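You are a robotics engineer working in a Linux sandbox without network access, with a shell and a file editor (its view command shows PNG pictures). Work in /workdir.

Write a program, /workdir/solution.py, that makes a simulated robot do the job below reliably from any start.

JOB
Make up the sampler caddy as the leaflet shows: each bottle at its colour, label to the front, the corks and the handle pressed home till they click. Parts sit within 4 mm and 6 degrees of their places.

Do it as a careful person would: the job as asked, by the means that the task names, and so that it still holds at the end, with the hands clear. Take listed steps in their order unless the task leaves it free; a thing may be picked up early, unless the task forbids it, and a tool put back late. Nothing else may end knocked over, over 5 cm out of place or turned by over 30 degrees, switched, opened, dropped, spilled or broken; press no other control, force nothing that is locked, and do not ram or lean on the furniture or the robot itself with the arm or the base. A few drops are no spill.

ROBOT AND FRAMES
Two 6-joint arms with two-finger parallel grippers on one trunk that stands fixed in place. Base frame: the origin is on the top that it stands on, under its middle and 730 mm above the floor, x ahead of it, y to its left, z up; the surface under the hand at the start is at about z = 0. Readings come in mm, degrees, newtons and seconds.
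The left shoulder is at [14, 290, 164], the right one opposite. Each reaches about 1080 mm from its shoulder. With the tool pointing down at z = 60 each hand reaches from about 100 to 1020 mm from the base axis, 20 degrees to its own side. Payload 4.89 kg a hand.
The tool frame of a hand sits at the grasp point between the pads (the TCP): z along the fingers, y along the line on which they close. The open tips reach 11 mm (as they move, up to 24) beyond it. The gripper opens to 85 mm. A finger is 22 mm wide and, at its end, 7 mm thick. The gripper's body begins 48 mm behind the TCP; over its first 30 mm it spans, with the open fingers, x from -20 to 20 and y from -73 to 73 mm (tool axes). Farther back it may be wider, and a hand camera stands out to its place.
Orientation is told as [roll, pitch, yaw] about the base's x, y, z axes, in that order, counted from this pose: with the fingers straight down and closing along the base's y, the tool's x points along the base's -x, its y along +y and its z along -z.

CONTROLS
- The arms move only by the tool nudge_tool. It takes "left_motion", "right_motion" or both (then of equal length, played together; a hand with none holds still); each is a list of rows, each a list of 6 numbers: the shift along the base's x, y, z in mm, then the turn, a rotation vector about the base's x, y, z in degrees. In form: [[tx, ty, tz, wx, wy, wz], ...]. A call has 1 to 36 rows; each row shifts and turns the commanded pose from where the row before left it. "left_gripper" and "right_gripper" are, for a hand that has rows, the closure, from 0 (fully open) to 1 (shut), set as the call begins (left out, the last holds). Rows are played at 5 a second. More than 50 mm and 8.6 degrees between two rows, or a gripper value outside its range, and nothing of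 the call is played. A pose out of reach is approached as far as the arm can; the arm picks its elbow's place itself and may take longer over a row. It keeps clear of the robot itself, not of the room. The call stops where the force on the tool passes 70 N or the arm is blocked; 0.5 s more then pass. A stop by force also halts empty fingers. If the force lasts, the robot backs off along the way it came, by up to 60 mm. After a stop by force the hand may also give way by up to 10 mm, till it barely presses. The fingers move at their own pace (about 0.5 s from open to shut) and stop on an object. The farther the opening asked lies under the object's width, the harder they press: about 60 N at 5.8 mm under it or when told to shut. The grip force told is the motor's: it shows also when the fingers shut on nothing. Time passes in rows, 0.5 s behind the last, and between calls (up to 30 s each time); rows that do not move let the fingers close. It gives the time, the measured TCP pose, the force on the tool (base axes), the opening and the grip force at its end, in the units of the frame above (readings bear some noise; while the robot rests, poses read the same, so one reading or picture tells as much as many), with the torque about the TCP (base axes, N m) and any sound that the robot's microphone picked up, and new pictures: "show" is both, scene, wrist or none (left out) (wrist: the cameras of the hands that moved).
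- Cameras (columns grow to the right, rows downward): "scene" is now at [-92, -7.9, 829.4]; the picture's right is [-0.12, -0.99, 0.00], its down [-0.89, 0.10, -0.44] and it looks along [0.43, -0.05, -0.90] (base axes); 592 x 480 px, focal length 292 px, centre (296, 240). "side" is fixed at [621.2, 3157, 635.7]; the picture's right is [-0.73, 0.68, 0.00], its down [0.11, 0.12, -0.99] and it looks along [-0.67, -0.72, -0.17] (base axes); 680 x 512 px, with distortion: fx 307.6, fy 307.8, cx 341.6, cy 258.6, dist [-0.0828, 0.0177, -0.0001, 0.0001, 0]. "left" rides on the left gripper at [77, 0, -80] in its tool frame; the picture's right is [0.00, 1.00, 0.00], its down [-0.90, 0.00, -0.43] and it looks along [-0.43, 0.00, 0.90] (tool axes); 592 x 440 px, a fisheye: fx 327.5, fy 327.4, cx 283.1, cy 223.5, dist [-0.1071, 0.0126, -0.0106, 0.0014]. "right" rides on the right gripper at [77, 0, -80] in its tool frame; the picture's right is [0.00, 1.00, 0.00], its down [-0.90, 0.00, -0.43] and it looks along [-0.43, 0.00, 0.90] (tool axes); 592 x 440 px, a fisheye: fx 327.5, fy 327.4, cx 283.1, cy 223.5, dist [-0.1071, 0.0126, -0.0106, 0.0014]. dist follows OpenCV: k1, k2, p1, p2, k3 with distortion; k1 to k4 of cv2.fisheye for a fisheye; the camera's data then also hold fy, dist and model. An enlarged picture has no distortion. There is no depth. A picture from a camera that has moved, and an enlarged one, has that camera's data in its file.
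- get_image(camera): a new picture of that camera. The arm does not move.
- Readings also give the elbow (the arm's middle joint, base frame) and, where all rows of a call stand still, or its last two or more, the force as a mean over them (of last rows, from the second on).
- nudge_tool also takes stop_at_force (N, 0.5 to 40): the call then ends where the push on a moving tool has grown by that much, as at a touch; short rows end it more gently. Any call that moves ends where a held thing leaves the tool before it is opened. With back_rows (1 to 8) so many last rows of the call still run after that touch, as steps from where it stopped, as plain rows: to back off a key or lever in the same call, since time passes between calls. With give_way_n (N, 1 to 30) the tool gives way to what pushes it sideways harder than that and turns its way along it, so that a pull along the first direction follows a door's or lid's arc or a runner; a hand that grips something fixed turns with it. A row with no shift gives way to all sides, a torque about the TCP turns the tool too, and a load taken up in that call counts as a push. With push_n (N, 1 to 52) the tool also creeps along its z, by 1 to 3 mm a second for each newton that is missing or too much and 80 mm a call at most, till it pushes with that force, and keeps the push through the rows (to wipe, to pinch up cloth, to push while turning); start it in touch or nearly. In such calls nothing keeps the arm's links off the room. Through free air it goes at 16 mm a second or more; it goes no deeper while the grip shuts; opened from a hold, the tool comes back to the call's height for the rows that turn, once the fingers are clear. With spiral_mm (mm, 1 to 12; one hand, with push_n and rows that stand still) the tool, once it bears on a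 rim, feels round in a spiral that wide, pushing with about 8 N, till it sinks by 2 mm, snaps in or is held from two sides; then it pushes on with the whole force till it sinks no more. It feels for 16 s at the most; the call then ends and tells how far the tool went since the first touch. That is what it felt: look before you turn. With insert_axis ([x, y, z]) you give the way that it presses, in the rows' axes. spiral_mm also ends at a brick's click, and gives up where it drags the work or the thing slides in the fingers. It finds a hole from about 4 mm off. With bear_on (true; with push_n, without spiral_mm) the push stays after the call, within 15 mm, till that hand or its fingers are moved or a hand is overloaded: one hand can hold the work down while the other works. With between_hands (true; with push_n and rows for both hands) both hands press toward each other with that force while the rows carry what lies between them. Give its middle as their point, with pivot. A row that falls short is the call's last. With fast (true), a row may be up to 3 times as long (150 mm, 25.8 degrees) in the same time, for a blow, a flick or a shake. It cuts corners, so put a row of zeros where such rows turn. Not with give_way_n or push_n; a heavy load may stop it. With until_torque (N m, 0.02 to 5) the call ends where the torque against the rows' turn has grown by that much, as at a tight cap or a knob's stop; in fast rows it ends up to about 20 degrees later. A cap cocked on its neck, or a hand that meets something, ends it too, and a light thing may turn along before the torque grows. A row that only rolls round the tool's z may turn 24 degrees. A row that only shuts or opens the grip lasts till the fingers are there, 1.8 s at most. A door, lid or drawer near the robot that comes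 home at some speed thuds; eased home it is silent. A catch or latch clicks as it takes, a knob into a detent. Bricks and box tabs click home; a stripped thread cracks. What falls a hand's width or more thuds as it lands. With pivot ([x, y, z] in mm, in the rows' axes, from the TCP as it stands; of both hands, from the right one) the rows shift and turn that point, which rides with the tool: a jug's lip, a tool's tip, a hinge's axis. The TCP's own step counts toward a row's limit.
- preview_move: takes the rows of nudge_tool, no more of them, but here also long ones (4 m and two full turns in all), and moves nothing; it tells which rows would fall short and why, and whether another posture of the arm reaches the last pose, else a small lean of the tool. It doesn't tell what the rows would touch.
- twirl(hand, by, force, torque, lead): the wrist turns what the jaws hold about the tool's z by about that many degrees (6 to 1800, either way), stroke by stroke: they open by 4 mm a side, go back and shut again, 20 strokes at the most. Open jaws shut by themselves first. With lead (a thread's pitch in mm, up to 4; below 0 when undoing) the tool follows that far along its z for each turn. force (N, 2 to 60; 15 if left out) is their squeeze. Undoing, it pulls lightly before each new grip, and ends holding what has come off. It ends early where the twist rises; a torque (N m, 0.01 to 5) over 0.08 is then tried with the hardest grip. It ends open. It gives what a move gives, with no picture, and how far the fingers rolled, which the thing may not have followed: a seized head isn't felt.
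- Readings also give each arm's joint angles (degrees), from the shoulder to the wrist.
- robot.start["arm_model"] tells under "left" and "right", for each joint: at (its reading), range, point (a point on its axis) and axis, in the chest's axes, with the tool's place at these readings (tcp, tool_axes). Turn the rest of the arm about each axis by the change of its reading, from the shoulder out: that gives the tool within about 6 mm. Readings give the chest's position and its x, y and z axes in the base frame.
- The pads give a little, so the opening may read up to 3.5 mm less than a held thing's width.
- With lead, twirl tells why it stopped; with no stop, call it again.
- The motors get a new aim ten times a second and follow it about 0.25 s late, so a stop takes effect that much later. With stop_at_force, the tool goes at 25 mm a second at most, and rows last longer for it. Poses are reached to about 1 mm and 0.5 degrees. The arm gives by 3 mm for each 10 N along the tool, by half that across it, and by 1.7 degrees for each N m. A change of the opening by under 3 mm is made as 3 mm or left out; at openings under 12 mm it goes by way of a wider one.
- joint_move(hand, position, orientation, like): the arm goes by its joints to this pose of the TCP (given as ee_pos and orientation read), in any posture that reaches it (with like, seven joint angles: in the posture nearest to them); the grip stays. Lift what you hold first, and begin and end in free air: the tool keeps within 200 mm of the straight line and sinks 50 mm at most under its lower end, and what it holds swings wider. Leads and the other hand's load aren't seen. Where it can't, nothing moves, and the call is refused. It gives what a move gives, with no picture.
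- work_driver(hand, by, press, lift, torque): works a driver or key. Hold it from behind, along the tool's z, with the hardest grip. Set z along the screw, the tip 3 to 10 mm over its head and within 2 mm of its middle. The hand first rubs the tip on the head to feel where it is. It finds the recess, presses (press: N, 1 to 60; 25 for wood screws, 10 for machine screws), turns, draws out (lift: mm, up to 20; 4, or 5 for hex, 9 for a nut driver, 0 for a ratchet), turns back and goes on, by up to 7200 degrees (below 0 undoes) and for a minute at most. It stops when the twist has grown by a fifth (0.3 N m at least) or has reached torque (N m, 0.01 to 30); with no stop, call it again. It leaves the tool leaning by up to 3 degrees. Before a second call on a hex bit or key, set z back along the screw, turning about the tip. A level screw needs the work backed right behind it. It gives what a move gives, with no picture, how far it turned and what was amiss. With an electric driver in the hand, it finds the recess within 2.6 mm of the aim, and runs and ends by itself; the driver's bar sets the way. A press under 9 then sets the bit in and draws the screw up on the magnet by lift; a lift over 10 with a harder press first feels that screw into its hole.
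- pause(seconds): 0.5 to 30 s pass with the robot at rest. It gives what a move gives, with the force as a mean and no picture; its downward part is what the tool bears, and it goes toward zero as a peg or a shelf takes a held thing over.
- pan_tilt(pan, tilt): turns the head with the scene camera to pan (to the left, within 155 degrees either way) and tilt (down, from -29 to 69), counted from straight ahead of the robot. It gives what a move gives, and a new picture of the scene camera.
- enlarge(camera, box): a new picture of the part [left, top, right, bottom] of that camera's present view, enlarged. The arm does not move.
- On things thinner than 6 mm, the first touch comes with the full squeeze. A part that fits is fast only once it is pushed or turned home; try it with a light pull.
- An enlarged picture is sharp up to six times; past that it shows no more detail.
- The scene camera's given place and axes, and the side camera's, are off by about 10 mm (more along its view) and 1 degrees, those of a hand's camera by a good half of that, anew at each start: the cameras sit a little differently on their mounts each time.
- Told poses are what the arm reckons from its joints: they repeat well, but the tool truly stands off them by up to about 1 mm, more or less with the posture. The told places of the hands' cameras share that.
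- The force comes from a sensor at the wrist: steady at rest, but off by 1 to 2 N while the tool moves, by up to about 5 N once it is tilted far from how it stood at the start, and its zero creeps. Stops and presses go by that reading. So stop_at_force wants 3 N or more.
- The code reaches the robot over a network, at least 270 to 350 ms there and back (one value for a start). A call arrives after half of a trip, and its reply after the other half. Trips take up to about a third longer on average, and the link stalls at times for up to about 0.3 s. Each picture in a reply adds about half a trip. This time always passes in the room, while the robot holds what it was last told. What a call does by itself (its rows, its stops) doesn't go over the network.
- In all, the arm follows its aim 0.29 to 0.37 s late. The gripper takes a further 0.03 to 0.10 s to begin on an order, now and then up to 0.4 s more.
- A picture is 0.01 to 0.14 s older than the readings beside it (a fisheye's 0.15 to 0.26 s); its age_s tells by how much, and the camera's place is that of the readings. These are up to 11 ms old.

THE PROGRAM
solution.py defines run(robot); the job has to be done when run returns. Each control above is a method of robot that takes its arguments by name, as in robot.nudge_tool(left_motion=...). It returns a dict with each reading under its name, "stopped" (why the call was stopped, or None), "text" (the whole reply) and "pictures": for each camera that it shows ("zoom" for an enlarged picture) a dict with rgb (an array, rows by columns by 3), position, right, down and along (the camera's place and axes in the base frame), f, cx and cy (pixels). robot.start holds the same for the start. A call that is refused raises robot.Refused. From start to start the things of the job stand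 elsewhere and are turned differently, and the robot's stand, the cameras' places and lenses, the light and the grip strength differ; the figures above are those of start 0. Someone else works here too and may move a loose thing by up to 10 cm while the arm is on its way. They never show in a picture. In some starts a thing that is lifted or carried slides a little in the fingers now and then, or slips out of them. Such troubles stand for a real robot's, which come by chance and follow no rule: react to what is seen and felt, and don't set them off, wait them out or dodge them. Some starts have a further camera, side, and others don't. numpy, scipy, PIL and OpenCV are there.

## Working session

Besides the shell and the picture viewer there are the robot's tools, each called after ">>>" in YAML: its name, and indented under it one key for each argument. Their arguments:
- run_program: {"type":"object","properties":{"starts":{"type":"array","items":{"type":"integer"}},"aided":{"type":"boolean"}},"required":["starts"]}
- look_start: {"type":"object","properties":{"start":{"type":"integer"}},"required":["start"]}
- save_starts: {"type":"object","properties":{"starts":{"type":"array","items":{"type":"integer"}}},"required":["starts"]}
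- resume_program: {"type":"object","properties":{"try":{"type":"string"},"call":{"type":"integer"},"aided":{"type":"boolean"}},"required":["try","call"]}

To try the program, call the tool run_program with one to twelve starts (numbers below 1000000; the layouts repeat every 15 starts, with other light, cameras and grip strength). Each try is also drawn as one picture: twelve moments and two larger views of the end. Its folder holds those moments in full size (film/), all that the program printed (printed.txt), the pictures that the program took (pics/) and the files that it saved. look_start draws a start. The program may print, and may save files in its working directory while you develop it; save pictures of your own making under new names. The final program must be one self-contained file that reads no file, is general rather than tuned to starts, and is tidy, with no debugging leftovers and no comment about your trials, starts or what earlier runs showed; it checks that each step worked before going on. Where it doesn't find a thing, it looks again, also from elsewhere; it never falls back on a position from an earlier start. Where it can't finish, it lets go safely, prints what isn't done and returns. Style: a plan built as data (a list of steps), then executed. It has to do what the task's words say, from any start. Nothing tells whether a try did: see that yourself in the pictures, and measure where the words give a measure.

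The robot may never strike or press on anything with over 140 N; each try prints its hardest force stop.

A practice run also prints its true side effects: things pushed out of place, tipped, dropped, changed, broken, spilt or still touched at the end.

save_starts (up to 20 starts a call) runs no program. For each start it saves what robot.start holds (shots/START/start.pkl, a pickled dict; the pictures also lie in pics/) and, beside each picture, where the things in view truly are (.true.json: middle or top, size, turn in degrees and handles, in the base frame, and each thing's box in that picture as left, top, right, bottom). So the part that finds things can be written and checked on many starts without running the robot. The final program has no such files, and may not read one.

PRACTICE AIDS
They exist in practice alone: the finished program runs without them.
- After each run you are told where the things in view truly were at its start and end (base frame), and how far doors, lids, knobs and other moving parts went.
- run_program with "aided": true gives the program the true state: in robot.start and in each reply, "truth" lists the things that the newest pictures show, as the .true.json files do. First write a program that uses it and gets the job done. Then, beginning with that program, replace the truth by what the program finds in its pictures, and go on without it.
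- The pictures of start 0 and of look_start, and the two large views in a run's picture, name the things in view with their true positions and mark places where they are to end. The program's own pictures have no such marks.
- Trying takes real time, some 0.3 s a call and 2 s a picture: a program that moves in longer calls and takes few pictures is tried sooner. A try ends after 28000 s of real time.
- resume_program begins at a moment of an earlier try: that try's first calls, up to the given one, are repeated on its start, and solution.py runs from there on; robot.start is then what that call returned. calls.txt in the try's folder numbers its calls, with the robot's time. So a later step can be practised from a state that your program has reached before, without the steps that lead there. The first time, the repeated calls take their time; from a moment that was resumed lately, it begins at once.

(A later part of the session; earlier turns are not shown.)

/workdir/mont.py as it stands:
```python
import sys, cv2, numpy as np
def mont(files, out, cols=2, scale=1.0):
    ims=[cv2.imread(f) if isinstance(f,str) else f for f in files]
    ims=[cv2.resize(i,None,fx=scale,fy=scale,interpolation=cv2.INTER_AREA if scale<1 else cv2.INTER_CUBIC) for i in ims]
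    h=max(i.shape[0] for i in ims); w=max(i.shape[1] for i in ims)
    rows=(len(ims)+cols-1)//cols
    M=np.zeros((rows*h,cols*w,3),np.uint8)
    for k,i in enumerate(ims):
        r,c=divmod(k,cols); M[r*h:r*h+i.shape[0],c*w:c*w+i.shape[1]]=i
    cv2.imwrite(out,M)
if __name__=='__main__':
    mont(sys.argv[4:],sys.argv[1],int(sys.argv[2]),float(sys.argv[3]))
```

View /tmp/f177.png

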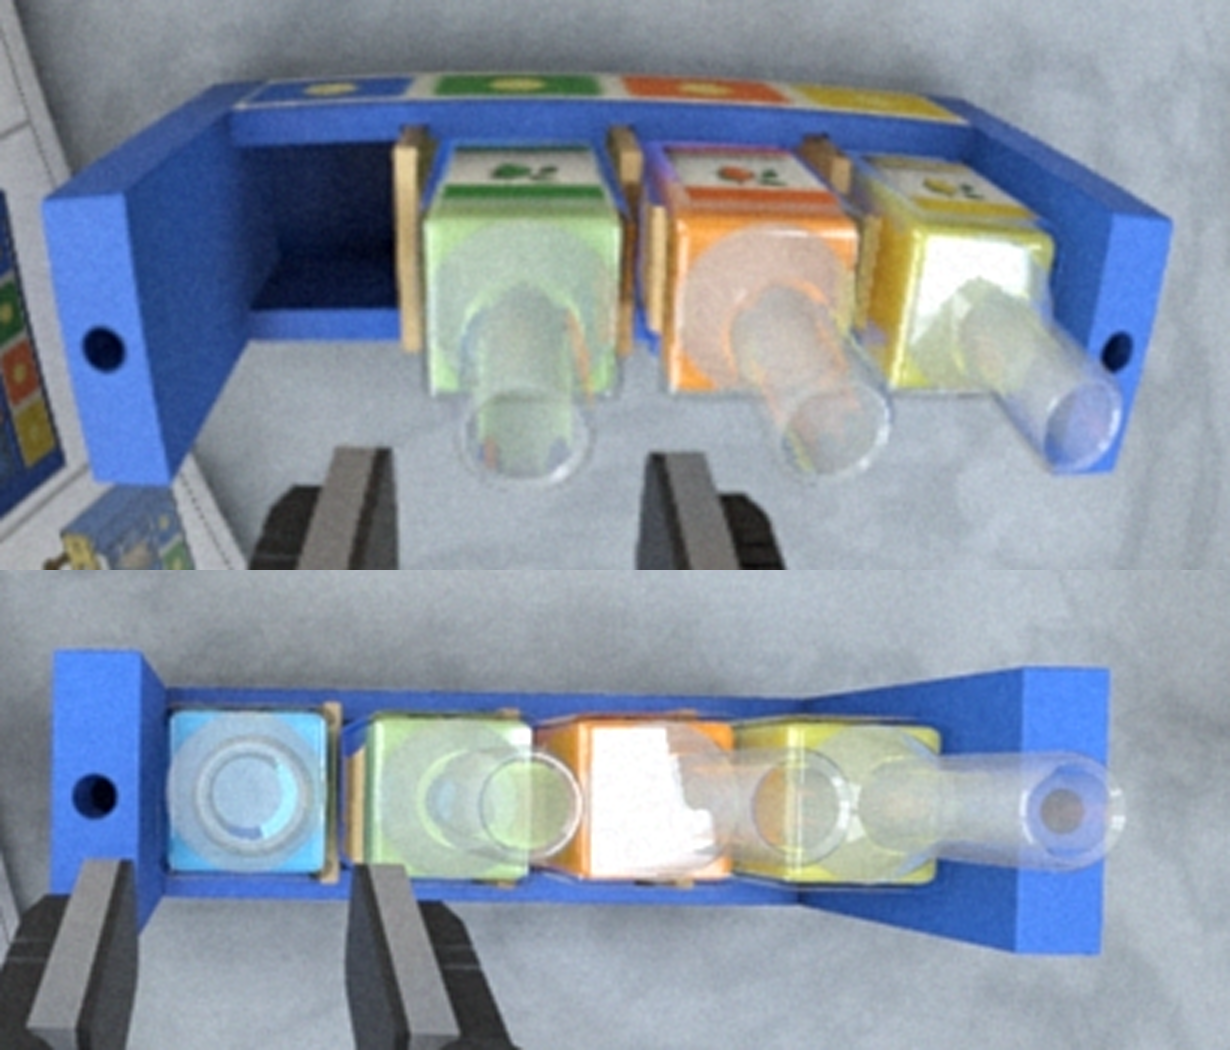

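View /tmp/m177b.png

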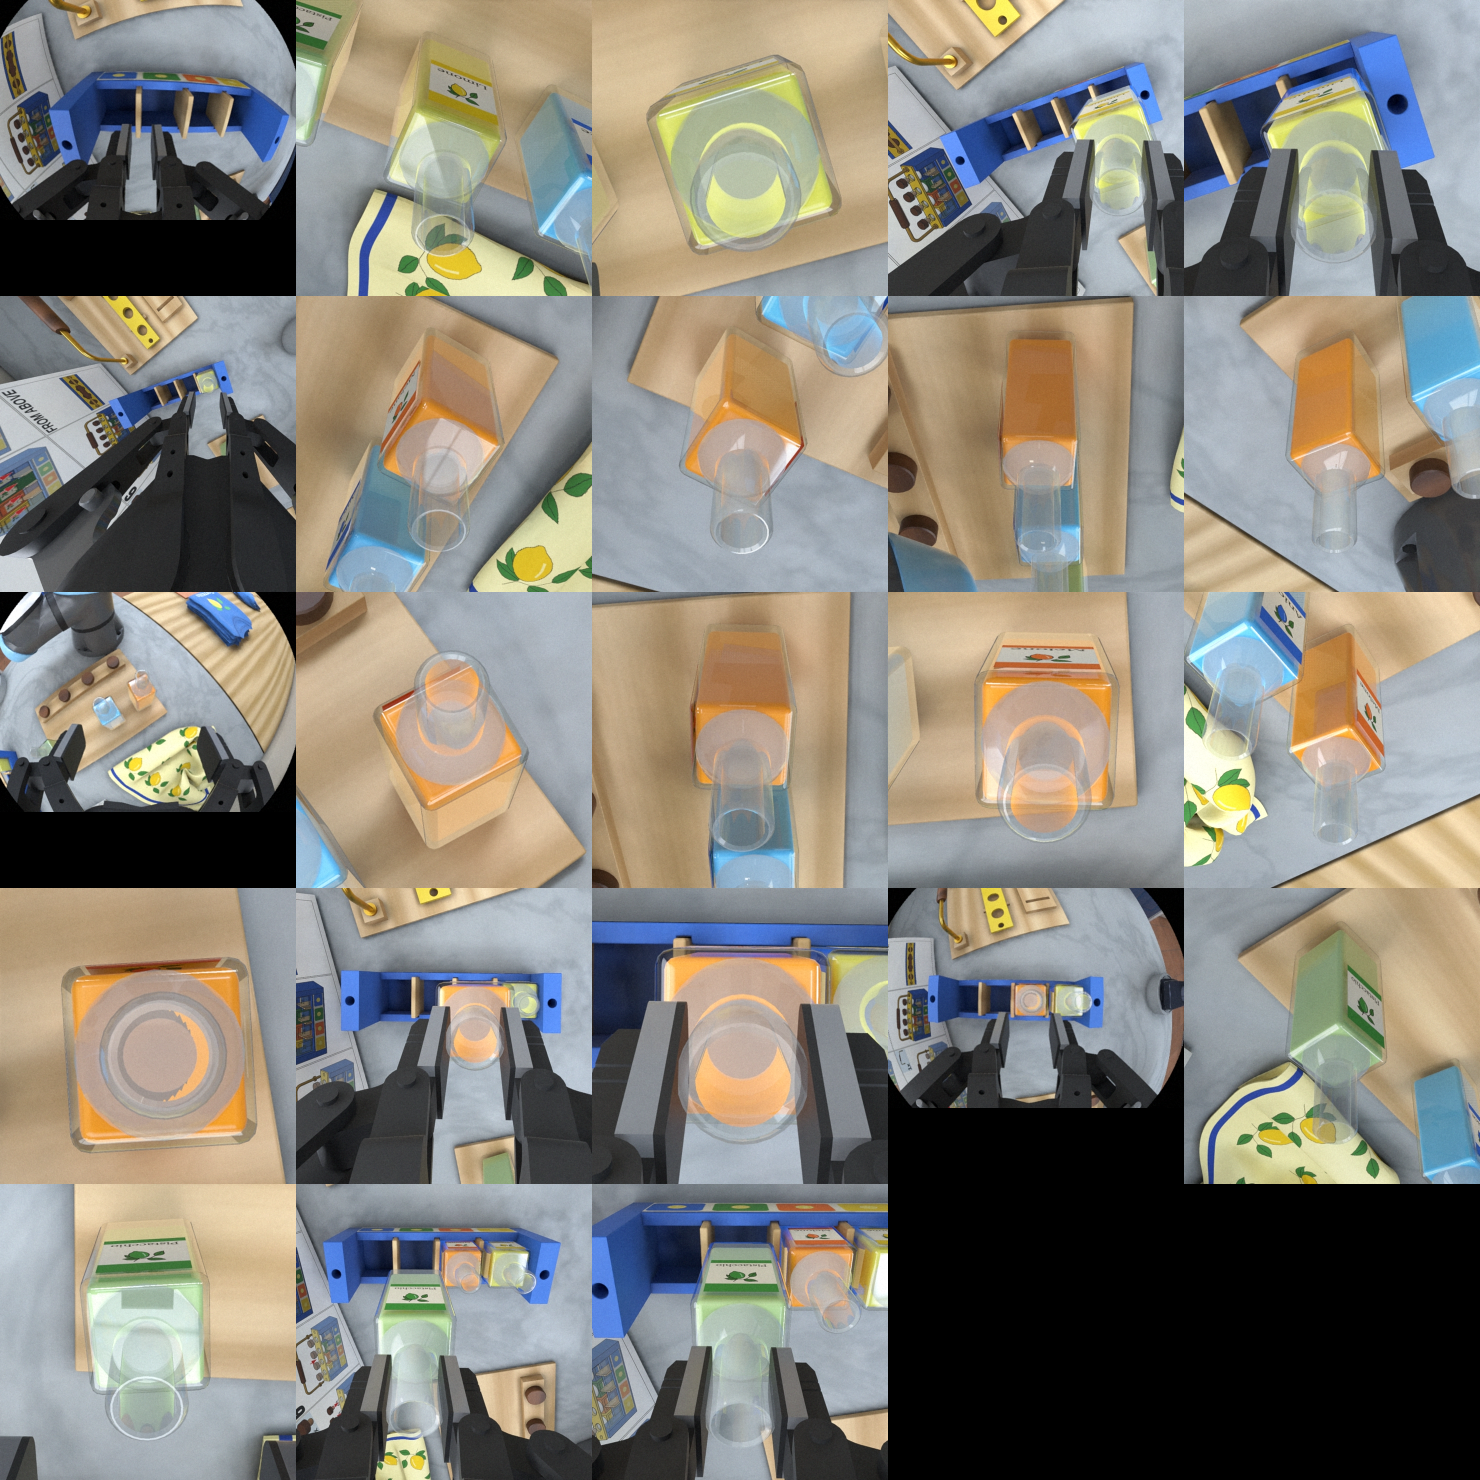

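```bash
cd /workdir && sed -n 1290,1480p solution.py
```

```text
        for merit, part in sorted(found, key=lambda pair: -pair[0] * discount ** self.doubts(pair[1])):
            twins = [other for other in self.known() + chosen if other.kind is part.kind and other.hand is None]
            gaps = [np.linalg.norm(part.middle() - twin.middle()) - (27 if part.sunk else 15) for twin in twins]
            if merit > 0.03 and min(gaps, default=1) > 0 and len(chosen) < count:
                chosen.append(part)
        return chosen

    def spot(self, top, name, count):
        """The parts of this name that a top view suggests, standing as they were laid out; the likeliest first."""
        found, known, tolerance = [], self.known(), 1 if self.hand.calibrated else 3.5
        for score, pose in top.candidates(name, 4 * max(count, KIT[name][1]) + 4):
            part = Part(name, pose)
            spin = 160 / np.abs(part.shape.points - part.kind.middle).max()
            search(top.views, part, [3, 3, 0, 0, 0, spin], known, 1.0)
            refine(top.views, [part], [(part, part.pose, [2, 2, 0.3, 0.05, 0.05, spin])], known, (1.2, 0.7))
            found.append((score * borne_out(top.views, part, known, tolerance), part))
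        found.sort(key=lambda pair: -pair[0])
        strays = [np.linalg.norm(part.middle() - found[0][1].middle()) > RACK_LENGTH for _, part in found]
        return self.likeliest([(merit * 0.6 ** stray, part) for (merit, part), stray in zip(found, strays)], count)

    def hunt(self, views, name, bounds, parts, count):
        """The likeliest among these parts and others of the name that lie anyhow within the bounds."""
        hunt, spin = Hunt(views, name), 120 / KIT[name][0].lever
        if name != "caddy":
            parts = parts + [Part(name, pose) for pose in hunt.candidates(*bounds, 8 * count)]
        for part in parts:
            refine(views, [part], [(part, part.levelled(), [2] * 3 + [spin] * 3)], self.known(), (2, 1.2, 0.7, 0.4))
            part.rest(part.pose)
        scores = hunt.scores(np.array([part.pose[:3, :3] for part in parts]).reshape(-1, 3, 3),
                             np.array([part.middle() for part in parts]).reshape(-1, 3))
        merits = [score * borne_out(views, part, self.known()) * (0.7 if part.ground() < -3 else 1)
                  for score, part in zip(scores, parts)]
        return self.likeliest(zip(merits, parts), count)

    def suspects(self, name, near):
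        """What may be the part, round where it was and then all over the table."""
        for local in (True, False)[near is None:]:
            views = self.look_round(np.r_[near, 20], 350, None, 5) if local else self.survey()
            bounds = (near - 210, near + 210) if local else TABLE
            standing = self.spot(TopView(views, *bounds), name, 3)
            yield from standing[:1]
            yield from self.hunt(views, name, bounds, standing[1:], 3)

    def inspect(self, suspect):
        """Measure a suspect's whole pose from close by. Gives how sure a find it is, and the part."""
        views, at = self.look_round(suspect.middle(), 230, suspect.points()), suspect.middle()
        search(views, suspect, [4, 4, 4, 1, 1, 4], self.known())
        part, = self.hunt(views, suspect.name, (at[:2] - 12, at[:2] + 12), [suspect], 1) or [suspect]
        freedom = [(view.slack, np.eye(4), [0.7, 0.7, 0.3, 0.03, 0.03, 0.03]) for view in views]
        freedom += [(part, part.levelled(), [1, 1, 0.5] + [60 / part.kind.lever] * 3)]
        refine(views, [part], freedom, self.known())
        judge = borne_out if part.kind is BOTTLE else weakest_side  # a bottle's clear neck may hardly show
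        quality = judge(views, part, self.known()) * 0.9 ** self.doubts(part)
        if quality < SURE:
            self.refuted.append((part.name, at))
        return quality, part

    def seek(self, name, near):
        """Find a part, at best for sure."""
        finds = [(UNSURE, None)]
        for suspect in self.suspects(name, near):
            with contextlib.suppress(Fault):
                finds.append(self.inspect(suspect))
            if finds[-1][0] >= SURE:
                break
        part = max(finds, key=lambda find: find[0])[1]
        if part is None:
            raise Fault(f"the {name} cannot be found")
        return part

    def fetch(self, name):
        """A loose part of this name, its place known."""
        loose = [part for part in self.parts if part.name == name and part.seat is None]
        missing = [part for part in loose if part.missing]
        if loose and not missing:
            return loose[0]
        found = self.seek(name, missing[0].middle()[:2] if missing else None)
        self.parts = [found] + [part for part in self.parts if part not in missing[:1]]
        self.mind_shoulders()
        return found

    def lose(self, part, why):
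        part.missing = True
        raise Fault(f"the {part.name} {why}")

    def find_front(self, part):
        """Turn a part's pose so that its printed side is in front. Gives a close picture of that side."""
        def odds(side):
            detail, view = max(((print_detail(view, part, side, self.known()), view) for view in self.overview),
                               key=lambda pair: pair[0])
            faces_robot = (part.pose @ upright(0, 0, 0, side))[0, 1]
            return print_contrast(view, part, side) if detail > 0.2 else PRINTED * (0.7 + 0.3 * faces_robot)

        def worth(pose):
            return 30 * min(print_detail(Sight(self.hand, pose, self.hand.lens), part, side, self.known()), 0.45)

        for side in sorted(part.kind.sides, key=odds, reverse=True):
            view = self.look_from_best(part.middle(), 240, worth, part.points())
            if not self.fit_resting(view, part, 5, 0.5):
                self.lose(part, "is not where it was")
            if print_detail(view, part, side, self.known()) > 0.3 and print_contrast(view, part, side) > PRINTED:
                part.pose, part.blank = part.pose @ upright(0, 0, 0, side), False
                return view
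        self.lose(part, "shows no print")

    def calibrate(self, hand):
        """Measure how the camera sits on the hand, from pictures of the caddy at several turns of the wrist."""
        self.use(hand)
        caddy, views = self.caddy, []
        middle = apply(caddy.pose, (0, 0, 60))
        azimuth, before = hand.posture(camera_at(middle, 250, 0, 0))[0], caddy.pose
        for spin, distance, pitches in CALIBRATION:
            poses = [camera_at(middle, distance + more, azimuth + spin, pitch) for more in (0, 60) for pitch in pitches]
            poses = [pose for pose in poses if pose[2, 3] > hand.safe_height(pose) - 25]
            with contextlib.suppress(Fault):
                hand.travel_to_any(sorted(poses, key=lambda pose: round(min(hand.strain(pose), 99))), FULL_OPENING)
                views.append(hand.look(caddy.points(), 25))
        caddy.pose = on_table(caddy.pose)
        for view in views:
            align(view, caddy, self.known())
        freedom = [(caddy, caddy.pose, [8, 8, 0.2, 0.05, 0.05, 3]), (hand.mount, np.eye(4), [5, 5, 5, 0.6, 0.6, 0.6])]
        freedom += [(view.slack, np.eye(4), [0.3, 0.3, 0.3, 0.05, 0.05, 0.05]) for view in views]
        refine(views, [caddy], freedom, self.known(), (1.5, 1.5, 1, 0.5, 0.3, 0.2))
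        if len(views) < 3 or min(support([view], caddy, self.known(), (0, 1)) for view in views) < SEEN:
            hand.mount.pose, caddy.pose = np.eye(4), before
            hand.handicap *= 3
            self.lose(caddy, "does not look the same from all sides")
        hand.calibrated, hand.white = True, white_of(views)
        self.overview += views
        self.follow_caddy()

    def find_caddy(self):
        self.parts, self.overview = [], self.survey()
        self.parts = self.spot(TopView(self.overview, *TABLE), "caddy", 1)
        if not self.parts:
            raise Fault("the caddy cannot be found")
        self.caddy = self.parts[0]
        self.calibrate(self.hand)

    def read_colours(self):
        """Find the caddy's front, and match the bottles to the fields of its strip in the order of their hues."""
        self.regain_caddy()
        hues = [hue(shade) for shade in chroma(print_colours(self.find_front(self.caddy), self.caddy, 0))]
        bottles = sorted((name for name in KIT if KIT[name][0] is BOTTLE), key=lambda name: hue(KIT[name][3]))
        self.bottle_for = {CELLS[k]: name for k, name in zip(np.argsort(hues), bottles)}

    def take_stock(self):
        top = TopView([view for view in self.overview if view.lens.fisheye is not None], *TABLE)
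        self.bare = top.bare_spots()
        for name, (kind, count, *_) in KIT.items():
            if kind is not CADDY:
                self.parts += self.spot(top, name, count)
        places = np.array([part.pose[:2, 3] for part in self.parts])
        across = np.linalg.svd(places - places.mean(0))[2][1]
        for hand in self.hands:
            hand.room = upright(*places.mean(0), 0, wrap(heading(across), 180))
        self.mind_shoulders()

    def mind_shoulders(self):
        for hand in self.hands:
            hand.keep_clear_of(np.vstack([part.points() for part in self.parts]))

    def regain_caddy(self):
        """If the caddy has gone missing, find it again, with all that is in it."""
        caddy, before, hand = self.caddy, self.caddy.pose, self.hand
        for suspect in self.suspects("caddy", caddy.middle()[:2]) if caddy.missing else ():
            caddy.pose = on_table(suspect.pose) @ upright(0, 0, 0, 180 * (suspect.pose[:3, 0] @ before[:3, 0] < 0))
            caddy.missing = False
            self.follow_caddy()
            with contextlib.suppress(Fault):
                self.find_front(caddy)
                break
            caddy.pose, caddy.missing = before, True
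        if caddy.missing:
            raise Fault("the caddy cannot be found")
        self.follow_caddy()
        self.use(hand)

    def follow_caddy(self):
        for part in self.parts:
            if part.seat is not None:
                part.pose = self.caddy.pose @ part.seat

    def best_fit(self, view, part, poses, sigma, axes, spreads=(0.8, 0.4, 0.25)):
        """Leave a part at that one of these poses which the picture bears out best; the first has a head start."""
        fits = []
        for pose in poses:
            part.pose = pose
            refine([view], [part], [(part, pose, sigma)], self.known(), spreads)
            fits.append((support([view], part, self.known(), axes), part.pose))
        quality, part.pose = fits[int(np.argmax([fit[0] + 0.1 * (k == 0) for k, fit in enumerate(fits)]))]
```

```bash
cd /workdir && sed -n 1880,1959p solution.py; grep -n "^def \|^class \|    def " solution.py | awk -F: '{printf "%s:%s; ", $1, $2}' | sed 's/  */ /g'
```

```text
            seats = [self.caddy.pose @ slot @ upright(0, 0, 0, spin) for spin in part.kind.symmetry if not part.blank]
            goal = self.pick(part, seats)
            if off_seat(goal)[0] > 20:
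                raise Fault(f"the {name} has to be set down and taken afresh")
            self.put(part, self.nearest_seat(goal, part, slot))
        self.mind_shoulders()
        for hand in self.hands:
            hand.clearance = max(hand.clearance, z + part.kind.height + 15)

    def seated_at(self, x, z):
        return [part for part in self.parts if part.seat is not None and np.allclose(part.seat[:3, 3], (x, 0, z))]

    def press(self, name, x, z):
        """Push a seated part home with the shut fingers, harder each time, till it clicks."""
        if not self.seated_at(x, z):
            self.fit(name, x, z)
        part, = self.seated_at(x, z)
        if part.clicked:
            return
        self.regain_caddy()
        hand, top = self.hand, apply(part.pose, (0, 0, part.kind.height + fingertip(0)))
        yaws = heading(-hand.pose[:3, 0]) + np.array([0, 90, -90, 180])
        hand.travel_to_any([frame(top + 14 * EZ, pointing_down(yaw)) for yaw in yaws], 0)
        tool = frame(top, hand.aim[:3, :3])
        hand.heard.clear()
        touched = not hand.creep([(shifted(tool, (0, 0, 5)), 4), (shifted(tool, (0, 0, -6)), 2)], 4)
        for force in (22, 38, 52, 52):
            if touched and not hand.heard_click():
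                hand.push(force, 4)
        hand.move(shifted(tool, (0, 0, 20)), 10)
        part.clicked, part.presses = hand.heard_click(), part.presses + 1
        if not part.clicked:
            self.caddy.missing = True
            if part.presses > 1:
                part.seat, part.missing = None, True
            raise Fault(f"the {name} did not click")

    def empty_hand(self):
        part = self.hand and self.hand.load
        if part:
            self.hand.fingers(0)
            with contextlib.suppress(Fault):
                self.check_hold(part)
            if not part.missing:
                self.set_down(part)

    def perform(self, step):
        for _ in range(TRIES):
            try:
                self.empty_hand()
                getattr(self, step[0])(*step[1:])
                return True
            except self.setbacks as fault:
                print(f"{describe(step)}: {fault}")
        return False

    def withdraw(self):
        """Let go of what is still held, as low as it gets, and take the hands away."""
        for hand in self.hands:
            with contextlib.suppress(*self.setbacks):
                if hand.load:
                    self.use(hand)
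                    self.empty_hand()
            with contextlib.suppress(*self.setbacks):
                if hand.load:
                    hand.creep([(shifted(hand.aim, (0, 0, -hand.load.points()[:, 2].min() - 8)), 4)], 4)
                    self.release(hand.load, hand.load.world())
                if hand is self.hand:
                    hand.get_ready()


def describe(step):
    return step[0].replace("_", " ") + (f" the {step[1]} at {step[2]:.0f} mm" if step[1:] else "")


def run(robot):
    job = Job(robot)
    done = len(list(itertools.takewhile(job.perform, PLAN)))
    job.withdraw()
    print("Not done: " + "; ".join(map(describe, PLAN[done:])) if PLAN[done:] else "The caddy is made up.")
20:def unit(v); 25:def wrap(angle, period=360.0); 29:def turn(axis, angle); 33:def frame(position=(0, 0, 0), axes=None); 41:def upright(x, y, z, yaw=0.0); 45:def on_table(pose); 49:def twist(step); 53:def untwist(pose); 57:def inverse(pose); 61:def apply(pose, points); 65:def shifted(pose, offset); 69:def heading(vector); 73:def angle_between(a, b); 77:def pointing_down(yaw, pitch=0.0); 82:class Shape; 85: def __init__(self, spacing, shortest=np.inf, fringe=0.4); 91: def pieces(self, length); 94: def add(self, points, spans, radius=0.0, facing=(0, 0, 0), corner=(0, 0, 0)); 101: def line(self, a, b, **options); 106: def path(self, corners, closed=False, **options); 110: def ring(self, centre, radius, axis=EZ, count=20); 117: def rod(self, a, b, radius, solid=True); 124: def solid(self, a, b); 127: def box(self, low, high, radius, above=-np.inf); 136: def outline(self, eye); 143: def hides(self, eye, points, margin=-0.35); 166: def distance(self, points); 178:class Body; 181: def __init__(self, shape=None, pose=None); 186: def step(self, by); 189: def away_from(self, pose);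 198:def fingertip(opening); 203:def gripper_shape(opening); 214:class Lens; 217: def __init__(self, picture); 223: def bend(self, angle); 226: def pixels(self, points); 233: def inside(self, pixels, border=3); 240:class Sight; 243: def __init__(self, hand, tool, lens); 247: def camera(self); 250: def place(self, body); 254: def clear(self, points, others=(), own=None); 265: def visible(self, body, others); 275:class View(Sight); 278: def __init__(self, picture, hand); 283: def sample(self, image, pixels); 289:class Edges; 292: def __init__(self, view, body, others, reach); 315: def find_peaks(self); 323: def jacobian(self, block); 333: def match(self, expected, spread); 340: def shown(self, tolerance, faint=0.0, clear=0.4); 345: def score_table(self, spread); 354:def edges_of(views, bodies, others, reach); 359:def search(views, body, ranges, others=(), spread=0.8); 379:def refine(views, bodies, freedom, others=(), spreads=(1.2, 0.6, 0.3, 0.2)); 402:def align(view, body, others); 411:def support(views, body, others=(), axes=(), tolerance=0.5); 424:def weakest_side(views, body, others); 436:def borne_out(views, body, others, tolerance=1.0); 447:def caddy_shape(); 475:def divider_shape(); 484:def bottle_shape(); 500:def yoke_shape(); 511:def cork_shape(); 521:def handle_shape(); 538:def lattice(xs, ys, zs); 542:def rolled(axis, angle, height); 548:class Kind; 565: def __post_init__(self); 612:class Part(Body); 615: def __init__(self, name, pose); 622: def rest(self, pose); 629: def levelled(self); 635: def hold(self, hand, pose); 640: def slid(self); 644: def leave(self, pose); 648: def world(self); 651: def points(self); 654: def middle(self); 657: def ground(self); 661: def stands(self); 675:class Fault(Exception); 679:def between(a, b, share); 684:def row(a, b); 688:def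 apart(a, b); 694:def in_steps(start, end, step, angle); 700:def other_side(hypotenuse, side); 704:def paced(curve, step); 717:def line(start, end, step); 721:class Hand; 724: def __init__(self, robot, name); 737: def read(self, reply); 744: def heard_click(self); 747: def posture(self, pose); 754: def pose_at(self, posture); 760: def forearm_end(self, posture); 766: def wrist_points(self, pose); 773: def most_back(self, azimuth); 777: def strain(self, pose); 801: def keep_clear_of(self, points); 808: def leg(self, start, end); 812: def curve(share); 822: def safe_height(self, pose, load=None); 829: def route(self, start, target, load=None); 839: def rows(self, poses); 842: def reaches(self, poses); 851: def play(self, poses, opening=None, **options); 865: def fingers(self, opening); 868: def move(self, target, step=30, opening=None); 871: def creep(self, stages, force); 878: def push(self, force, rows, **options); 883: def settle(self, target); 892: def rise(self, distance); 895: def travel(self, target, opening=None, lift=0); 903: def travel_to_any(self, poses, opening=None, lift=0); 913: def get_ready(self, lift=0); 920: def approach(self, target, opening=None, lift=0); 926: def look(self, points=None, margin=12); 950:def chroma(logs); 955:def hue(shade); 960:def shades_of(view); 966:def white_of(views); 975:def likeness(shades, tint); 984:def edge_field(image); 990:def ridges(image); 995:def uncovered(view); 1005:class TopView; 1008: def __init__(self, views, low, high); 1015: def merge(self, height, images, convert); 1025: def paint(self, height, tint); 1028: def edges(self, height); 1031: def bare_spots(self); 1035: def candidates(self, name, count); 1037: def gather(image, cells, offsets); 1071:def tint_shown(view, part, others); 1082:def print_detail(sight, part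, side, others); 1091:def print_colours(view, part, side); 1096:def print_contrast(view, part, side); 1100:def bottle_spin(view, bottle); 1114:class Hunt; 1117: def __init__(self, views, name); 1131: def lookup(image, pixels); 1136: def project(view, axes, middles, points); 1142: def colour(self, axes, middles, points); 1150: def scores(self, axes, middles, blur=1.0, stride=1); 1167: def guesses(self, low, high, count); 1179: def distinct(axes, middles, scores, cell, count); 1186: def candidates(self, low, high, count); 1214:def camera_at(target, distance, yaw, pitch); 1220:class Scene; 1223: def __init__(self, robot); 1228: def known(self); 1231: def use(self, hand); 1238: def free_opening(self); 1241: def survey(self); 1256: def look_from_best(self, middle, distance, worth, points=None); 1268: def look_round(self, middle, distance, points, count=3); 1272: def worth(pose); 1284: def doubts(self, part); 1287: def likeliest(self, found, count); 1297: def spot(self, top, name, count); 1310: def hunt(self, views, name, bounds, parts, count); 1324: def suspects(self, name, near); 1333: def inspect(self, suspect); 1347: def seek(self, name, near); 1360: def fetch(self, name); 1371: def lose(self, part, why); 1375: def find_front(self, part); 1377: def odds(side); 1383: def worth(pose); 1395: def calibrate(self, hand); 1421: def find_caddy(self); 1429: def read_colours(self); 1436: def take_stock(self); 1448: def mind_shoulders(self); 1452: def regain_caddy(self); 1468: def follow_caddy(self); 1473: def best_fit(self, view, part, poses, sigma, axes, spreads=(0.8, 0.4, 0.25)); 1483: def fit_resting(self, view, part, reach, needed); 1496: def track_caddy(self, view, reach, axes=(0, 1)); 1510: def fit_held(self, view, part, knocked=False); 1552:def cheapest_first(options); 1556:def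 backed_off(pose, distance); 1560:def awkwardness(tool); 1567:def resemblance(tool, failed); 1573:def standing_grips(kind); 1582:def fallen_grips(kind); 1589:def grips(part); 1600:def open_width(part, width); 1604:def sits(part, bottom); 1610:class Job(Scene); 1613: def __init__(self, robot); 1617: def points_beside(self, part); 1620: def clash(self, hand, tool, opening, part); 1633: def resting_places(self, part, stances); 1646: def detours(self, part); 1651: def ways_to(self, goals, hand, part, grip, width); 1663: def options(self, part, goals, surcharge); 1680: def ranked(self, part, seats); 1691: def choose(self, part, seats); 1693: def reached(); 1705: def draw_out(self, part); 1707: def way_out(shift); 1711: def catching(way); 1721: def give_up_grip(self, part, why); 1725: def pick(self, part, seats); 1757: def check_hold(self, part); 1767: def release(self, part, pose); 1773: def set_down(self, part); 1793: def carrying(self, part, seat, height); 1798: def bring(self, part, seat, lift, knocked); 1802: def worth(tool); 1820: def insert(self, part, seat, attempt); 1845: def put(self, part, seat); 1863: def nearest_seat(self, pose, part, slot); 1867: def fit(self, name, x, z); 1869: def off_seat(pose); 1889: def seated_at(self, x, z); 1892: def press(self, name, x, z); 1917: def empty_hand(self); 1926: def perform(self, step); 1936: def withdraw(self); 1951:def describe(step); 1955:def run(robot); 
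```

```bash
cd /workdir && sed -n 1071,1112p solution.py; sed -n 1200,1284p solution.py; grep -n "^TRIES\|^PRINTED" solution.py
```

```text
def tint_shown(view, part, others):
    """How well the picture has the part's colour where the part should be; 1 if it tells nothing of that."""
    cores = apply(view.place(part), part.kind.cores)
    pixels = view.lens.pixels(cores)
    pixels = pixels[view.clear(cores, others, part) & (view.sample(view.rgb, pixels).max(1) < BURNT_OUT)]
    if not len(pixels):
        return 1.0
    shades = view.sample(shades_of(view), pixels) - view.hand.white
    return float(likeness(shades, KIT[part.name][2:]).mean())


def print_detail(sight, part, side, others):
    """Pixels for each mm of this side's print; 0 if it is turned away or hidden."""
    place, points = sight.place(part) @ upright(0, 0, 0, side), np.vstack(part.kind.prints)
    ray = inverse(place)[:3, 3] - points.mean(0)
    if -unit(ray)[1] < 0.2 or not sight.clear(apply(place, points), others, part).all():
        return 0.0
    return -unit(ray)[1] * sight.lens.focal[0] / np.linalg.norm(ray)


def print_colours(view, part, side):
    patches = [apply(view.place(part) @ upright(0, 0, 0, side), patch) for patch in part.kind.prints]
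    return np.array([view.sample(view.log, view.lens.pixels(patch)).mean(0) for patch in patches])


def print_contrast(view, part, side):
    return float(np.linalg.norm(np.diff(print_colours(view, part, side), axis=0), axis=1).min())


def bottle_spin(view, bottle):
    """By how much a held bottle is turned about its axis from its pose, going by its shoulder's front edge."""
    strip = lattice(np.linspace(-14, 14, 29), np.arange(-20.5, -14, 0.12), (SHOULDER,)).reshape(29, -1, 3)
    strip = strip[view.clear(apply(view.place(bottle), strip[:, 27]))]
    if len(strip) < 15:
        return 0.0
    spins, sharpness = np.arange(-15, 15.1, 0.5), []
    for spin in spins:
        image = view.sample(view.log, view.lens.pixels(apply(view.place(bottle) @ upright(0, 0, 0, spin), strip)))
        sharpness.append(np.square(np.diff(image.mean(0), axis=0)).sum())
    spin = spins[np.argmax(sharpness)]
    return spin if abs(spin) > 1.2 and max(sharpness) > 2.6 * np.median(sharpness) else 0.0

        return [frame(middle - turned @ self.kind.middle, turned)
                for turned, middle in zip(*self.distinct(axes, middles, scores, 3 * size, count))]


# ---------------------------------------------------------------- what is where

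TABLE, RACK_LENGTH = ((0, -560), (620, 560)), 230.0
SURVEY = [  # the camera's aim on the table, its distance, the tool's yaw and pitch
    ((270, 130), 440, 0, 30), ((280, 290), 420, 55, -3), ((280, 290), 400, 130, -3), ((330, -60), 440, -20, 10),
    ((320, -270), 400, -90, 0), ((320, -330), 380, -30, 0), ((320, -330), 380, -130, 0)]
CALIBRATION = [(-130, 230, (0, 10, 20)), (-45, 310, (25, 15, 35)), (40, 220, (-10, 5, 20)), (125, 250, (15, 0, 30))]
PRINTED, SURE, SEEN, UNSURE = 0.2, 0.68, 0.55, 0.5


def camera_at(target, distance, yaw, pitch):
    """The tool pose at which the camera looks at target from that distance."""
    axes = pointing_down(yaw, pitch)
    return frame(target - axes @ (CAMERA[:3, 3] + distance * CAMERA[:3, 2]), axes)


class Scene:
    """Finds the parts with the hands' cameras and keeps track of them. One hand works at a time."""

    def __init__(self, robot):
        self.robot, self.hands, self.hand = robot, [Hand(robot, "left"), Hand(robot, "right")], None
        self.parts, self.caddy, self.bottle_for = [], None, {}
        self.overview, self.surveys, self.bare, self.refuted = [], 0, [], []

    def known(self):
        return [part for part in self.parts if not (part.missing or part.seat is not None and self.caddy.missing)]

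    def use(self, hand):
        """Take the other hand out of this one's way."""
        if self.hand is not hand:
            other = self.hands[hand is self.hands[0]]
            other.travel_to_any([other.stowed, other.ready][other.load is not None:])
            self.hand = hand

    def free_opening(self):
        return FULL_OPENING if self.hand.load is None else None

    def survey(self):
        """Whole pictures of the table, from other sides each time."""
        self.use(self.hands[0])
        views, swing = [], (0, 25, -25)[self.surveys % 3]
        self.surveys += 1
        for spot, distance, yaw, pitch in SURVEY:
            poses = [camera_at(np.r_[spot, 0], distance, yaw + change, pitch) for change in (swing, 0, -swing - 15)]
            poses = [shifted(pose, (0, 0, max(0, self.hand.safe_height(pose) - pose[2, 3]))) for pose in poses]
            with contextlib.suppress(Fault):
                self.hand.travel_to_any([pose for pose in poses if self.hand.strain(pose) < 5], self.free_opening())
                views.append(self.hand.look())
        if not views:
            raise Fault("the table cannot be looked at")
        return views

    def look_from_best(self, middle, distance, worth, points=None):
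        """A picture of a spot from the reachable tool pose that is worth most."""
        self.use(self.hands[0])
        hand, options = self.hand, []
        for extra, yaw, pitch in itertools.product((0, 70, 140), AROUND, (-20, -5, 10, 25, 40)):
            pose = camera_at(middle, distance + extra, yaw, pitch)
            if pose[2, 3] >= hand.safe_height(pose) and hand.strain(pose) < 8:
                way = np.abs(hand.posture(pose) - hand.posture(hand.pose)) @ (6, 1, 1, 2, 2, 2) / 1000
                options.append((hand.strain(pose) + way - worth(pose), pose))
        hand.travel_to_any([pose for _, pose in sorted(options, key=lambda pair: pair[0])[:30]], self.free_opening())
        return hand.look(points, 20)

    def look_round(self, middle, distance, points, count=3):
        """Pictures of a spot, from well apart."""
        views = []

        def worth(pose):
            ray = (pose @ CAMERA)[:3, 3] - middle
            novelty = min([40] + [angle_between(ray, view.camera()[:3, 3] - middle) for view in views])
            return novelty / 5 - abs(angle_between(ray, EZ) - 22) / 12 - np.linalg.norm(ray) / 150

        for _ in range(count):
            with contextlib.suppress(Fault):
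                views.append(self.look_from_best(middle, distance, worth, points))
        if len(views) < 2:
            raise Fault("there is no way to look from two sides")
        return views

    def doubts(self, part):
1211:PRINTED, SURE, SEEN, UNSURE = 0.2, 0.68, 0.55, 0.5
1549:TRIES, DETOURS, HOPELESS, TOUCHING = 15, (14, 24, 34), 45, 10
```

```bash
cd /workdir && cat dev.py | head -120; echo ------; cat u2.py | head -80; echo -----; cat build.py; ls src
```

```text
import pickle, glob, sys, os
from mont import mont
for _f in sorted(glob.glob('/workdir/src/*.py')):
    exec(compile(open(_f).read(),_f,'exec'))
np.set_printoptions(precision=2,suppress=True,linewidth=170)
note_error=note_fit=lambda *a:''
class FakeHand:
    def __init__(s,pose,opening=85,mount=None): s.pose,s.opening,s.mount=pose,opening,mount or Body()
def logview(l,mount=None):
    return View(l['pic'],FakeHand(frame(l['p'],l['R']),l.get('w',85),mount))
def draw(view,bodies,others=(),scale=1,tol=0.5,gr=False):
    im=cv2.cvtColor(view.rgb,cv2.COLOR_RGB2BGR); im=cv2.resize(im,None,fx=scale,fy=scale,interpolation=cv2.INTER_CUBIC)
    for e in edges_of([view],bodies,others,3):
        near=np.abs(e.offsets)<np.maximum(tol*e.scale,1.0)[:,None]; ok=(e.strength*near).max(1)>0
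        for p,n,o in zip(e.pixels,e.normals,ok):
            t=np.array([-n[1],n[0]])*2; q=lambda x:tuple(int(v) for v in np.rint(((x+.5)*scale-.5)*16))
            cv2.line(im,q(p-t),q(p+t),(0,255,0) if o else (0,0,255),1,cv2.LINE_AA,4)
    return im
def measure(views,build,dims,bodies,freedom,free_dims,others=(),spreads=(2,1.5,1,.7,.5,.3,.2,.15,.15),sig=3.):
    """fit dims of a shape together with poses"""
    memo=[]; orig=Shape.pieces; state={'k':0}
    def pieces(self,length):
        if state['k']>=len(memo): memo.append(orig(self,length))
        state['k']+=1; return memo[state['k']-1]
    def make(d):
        state['k']=0; Shape.pieces=pieces
        try: return build(**d)
        finally: Shape.pieces=orig
    d0=dict(dims); dims=dict(dims)
    prior=np.r_[np.concatenate([1/np.square(s) for _,_,s in freedom]),np.full(len(free_dims),1/sig**2)]
    for spread in spreads:
        sh=make(dims)
        for b in bodies: b.shape=sh
        alts=[make({**dims,k:dims[k]+.05}) for k in free_dims]
        found=edges_of(views,bodies,others,3*spread+1); slopes=[]
        for e in found:
            parts=[e.jacobian(b) for b,_,_ in freedom]; pl=e.view.place(e.body); eye=inverse(pl)[:3,3]
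            ex=[((a.outline(eye)[e.index]-e.points)*20*(e.slope@pl[:3,:3])).sum(1)[:,None] for a in alts]
            slopes.append(np.hstack([np.zeros((e.count,6)) if p is None else p for p in parts]+ex))
        away=np.r_[np.concatenate([b.away_from(x) for b,x,_ in freedom]),[dims[k]-d0[k] for k in free_dims]]
        step=np.zeros(len(prior))
        for _ in range(8):
            N=np.diag(prior); pull=-prior*away
            for e,s in zip(found,slopes):
                o,w=e.match(s@step,spread); w=w/(.36+(.15*e.scale)**2); N+=s.T@(s*w[:,None]); pull+=s.T@(w*o)
            step=np.linalg.solve(N,pull)
        for k,(b,_,_) in enumerate(freedom): b.step(step[6*k:6*k+6])
        for k,s in zip(free_dims,step[6*len(freedom):]): dims[k]+=s
    sd=np.sqrt(np.diag(np.linalg.inv(N)))[6*len(freedom):]
    print('  '.join(f'{k}={dims[k]:.2f}({s:.2f})' for k,s in zip(free_dims,sd)))
    for b in bodies: b.shape=make(dims)
    return dims
def kind_of(name):
    return dict(caddy=CADDY, divider=DIVIDER, yoke=YOKE, cork=CORK, handle=HANDLE, bottle=BOTTLE)[name.split()[-1]]
class Log:
    def __init__(s,run):
        s.dir=glob.glob(f'/workdir/runs/{run:03d}_*')[0] if isinstance(run,int) else f'/workdir/runs/{run}'; s.log=pickle.load(open(s.dir+'/log.pkl','rb')); s.fits=s.log['fits']; s.n=len(s.log['views'])
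    def view(s,i,mount=None):
        l=s.log['views'][i]; pic={**l['pic'],'rgb':cv2.imdecode(l['pic']['rgb'],1)}
        v=View(pic,FakeHand(l['tool'],l['w'],mount or Body(pose=l['mount'].copy()))); v.truth=l['truth']; v.index=i; return v
    def fit(s,k):
        f=s.fits[k]; v=s.view(f['view']); v.slack.pose=f['slack'].copy()
        def mk(n,p,h):
            q=Part(n,p.copy()); q.blank=False
            if h: q.sunk=0; q.hand=v.hand; q.pivot=inverse(q.pose)@frame((0,0,12))
            return q
        return v,mk(f['name'],f['pose'],f['held']),[mk(*o) for o in f['others']]
    def find(s,view,tag=None,name=None):
        return [k for k,f in enumerate(s.fits) if f['view']==view and tag in (None,f['tag']) and name in (None,f['name'])]
    def show(s,views,out='tmp/a.png',cols=3,scale=1,plain=False):
        ims=[]
        for i in views:
            ks=s.find(i); v=s.view(i); im=cv2.cvtColor(v.rgb,cv2.COLOR_RGB2BGR)
            if ks and not plain:
                fs=[s.fit(k) for k in ks]; v=fs[-1][0]; bodies=list({p.name:p for _,p,_ in fs}.values())
                im=draw(v,bodies,[o for o in fs[-1][2] if not any(o.name==b.name and np.allclose(o.pose,b.pose,atol=12) for b in bodies)])
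            cv2.putText(im,str(i),(5,22),0,.8,(255,255,255),2); ims.append(im)
        mont(ims,out,cols,scale)
------
from dev import *
import json
def cam_of(d): return frame(d['position'],Rotation.from_matrix(np.column_stack([d['right'],d['down'],d['along']])).as_matrix())
def viewer(run):
    mount=Body()
    def view(n,opening=85):
        f=glob.glob(f'runs/{run}/pics/{n:03d}_*.png')[0]; d=json.load(open(f[:-4]+'.json')); d['rgb']=cv2.imread(f)[...,::-1].copy()
        return View(d,FakeHand(cam_of(d)@inverse(CAMERA),opening,mount))
    return mount,view
def calib(mount,views,caddy):
    for v in views: align(v,caddy,[])
    fr=[(caddy, caddy.pose, [8, 8, 0.2, 0.05, 0.05, 3]), (mount, np.eye(4), [5, 5, 5, 0.6, 0.6, 0.6])]+[(v.slack, np.eye(4), [0.3, 0.3, 0.3, 0.05, 0.05, 0.05]) for v in views]
    refine(views,[caddy],fr,[],(1.5, 1.5, 1, 0.5, 0.3, 0.2)); print(untwist(mount.pose),caddy.pose[:2,3])
if __name__=='__main__':
    mount,view=viewer('030_start170'); calib(mount,[view(n) for n in (34,38,42,46)],Part('caddy',upright(338,-62,0,-22)))
    for n in (21,25,29,56,73,80,98,104,120,167,189,216,221,224,230):
        v=view(n); out=''
        for name,pose in (('yoke',upright(282,-296,16,-102)),('handle',upright(363,-312,8.5,-102)),('handle',upright(364,-301,8.5,-97))):
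            p=Part(name,pose); search([v],p,[6,6,0,0,0,6] if name=='yoke' else [3,3,0,0,0,1]); refine([v],[p],[(p,p.pose,[3,3,.1,.03,.03,3])])
            out+=' | %s %s %.1f q %.2f n %d'%(name,p.pose[:2,3],heading(p.pose[:,0]),support([v],p,[],(),1),v.visible(p,[])[1].sum())
        print(n,out)
    for n,xy in ((56,None),(80,None),(104,None)):
        v=view(n,29); print(n,v.tool[:3,3])
        for c in ((213,-220),(201,-279),(189,-338)):
            p=Part('divider',upright(*c,8,-102))
            if v.visible(p,[])[1].sum()>8:
                search([v],p,[8,8,0,0,0,7]); refine([v],[p],[(p,p.pose,[3,3,.1,.03,.03,3])]); print('   ',c,p.pose[:2,3],heading(p.pose[:,0]),support([v],p,[],(),1))
-----
import glob,sys
final='final' in sys.argv
text=''.join(open(f).read() for f in sorted(glob.glob('/workdir/src/*.py')))
if final: text=''.join(l for l in text.splitlines(True) if not l.rstrip().endswith('# dev'))
else: text+=open('/workdir/devhooks.py').read()+''.join(open(f).read() for f in sys.argv[1:])
open('/workdir/solution.py','w').write(text); compile(text,'solution.py','exec'); print(len(text.splitlines()),'lines')
10_geometry.py
20_vision.py
30_parts.py
40_hand.py
50_find.py
52_hunt.py
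55_scene.py
60_job.py
```

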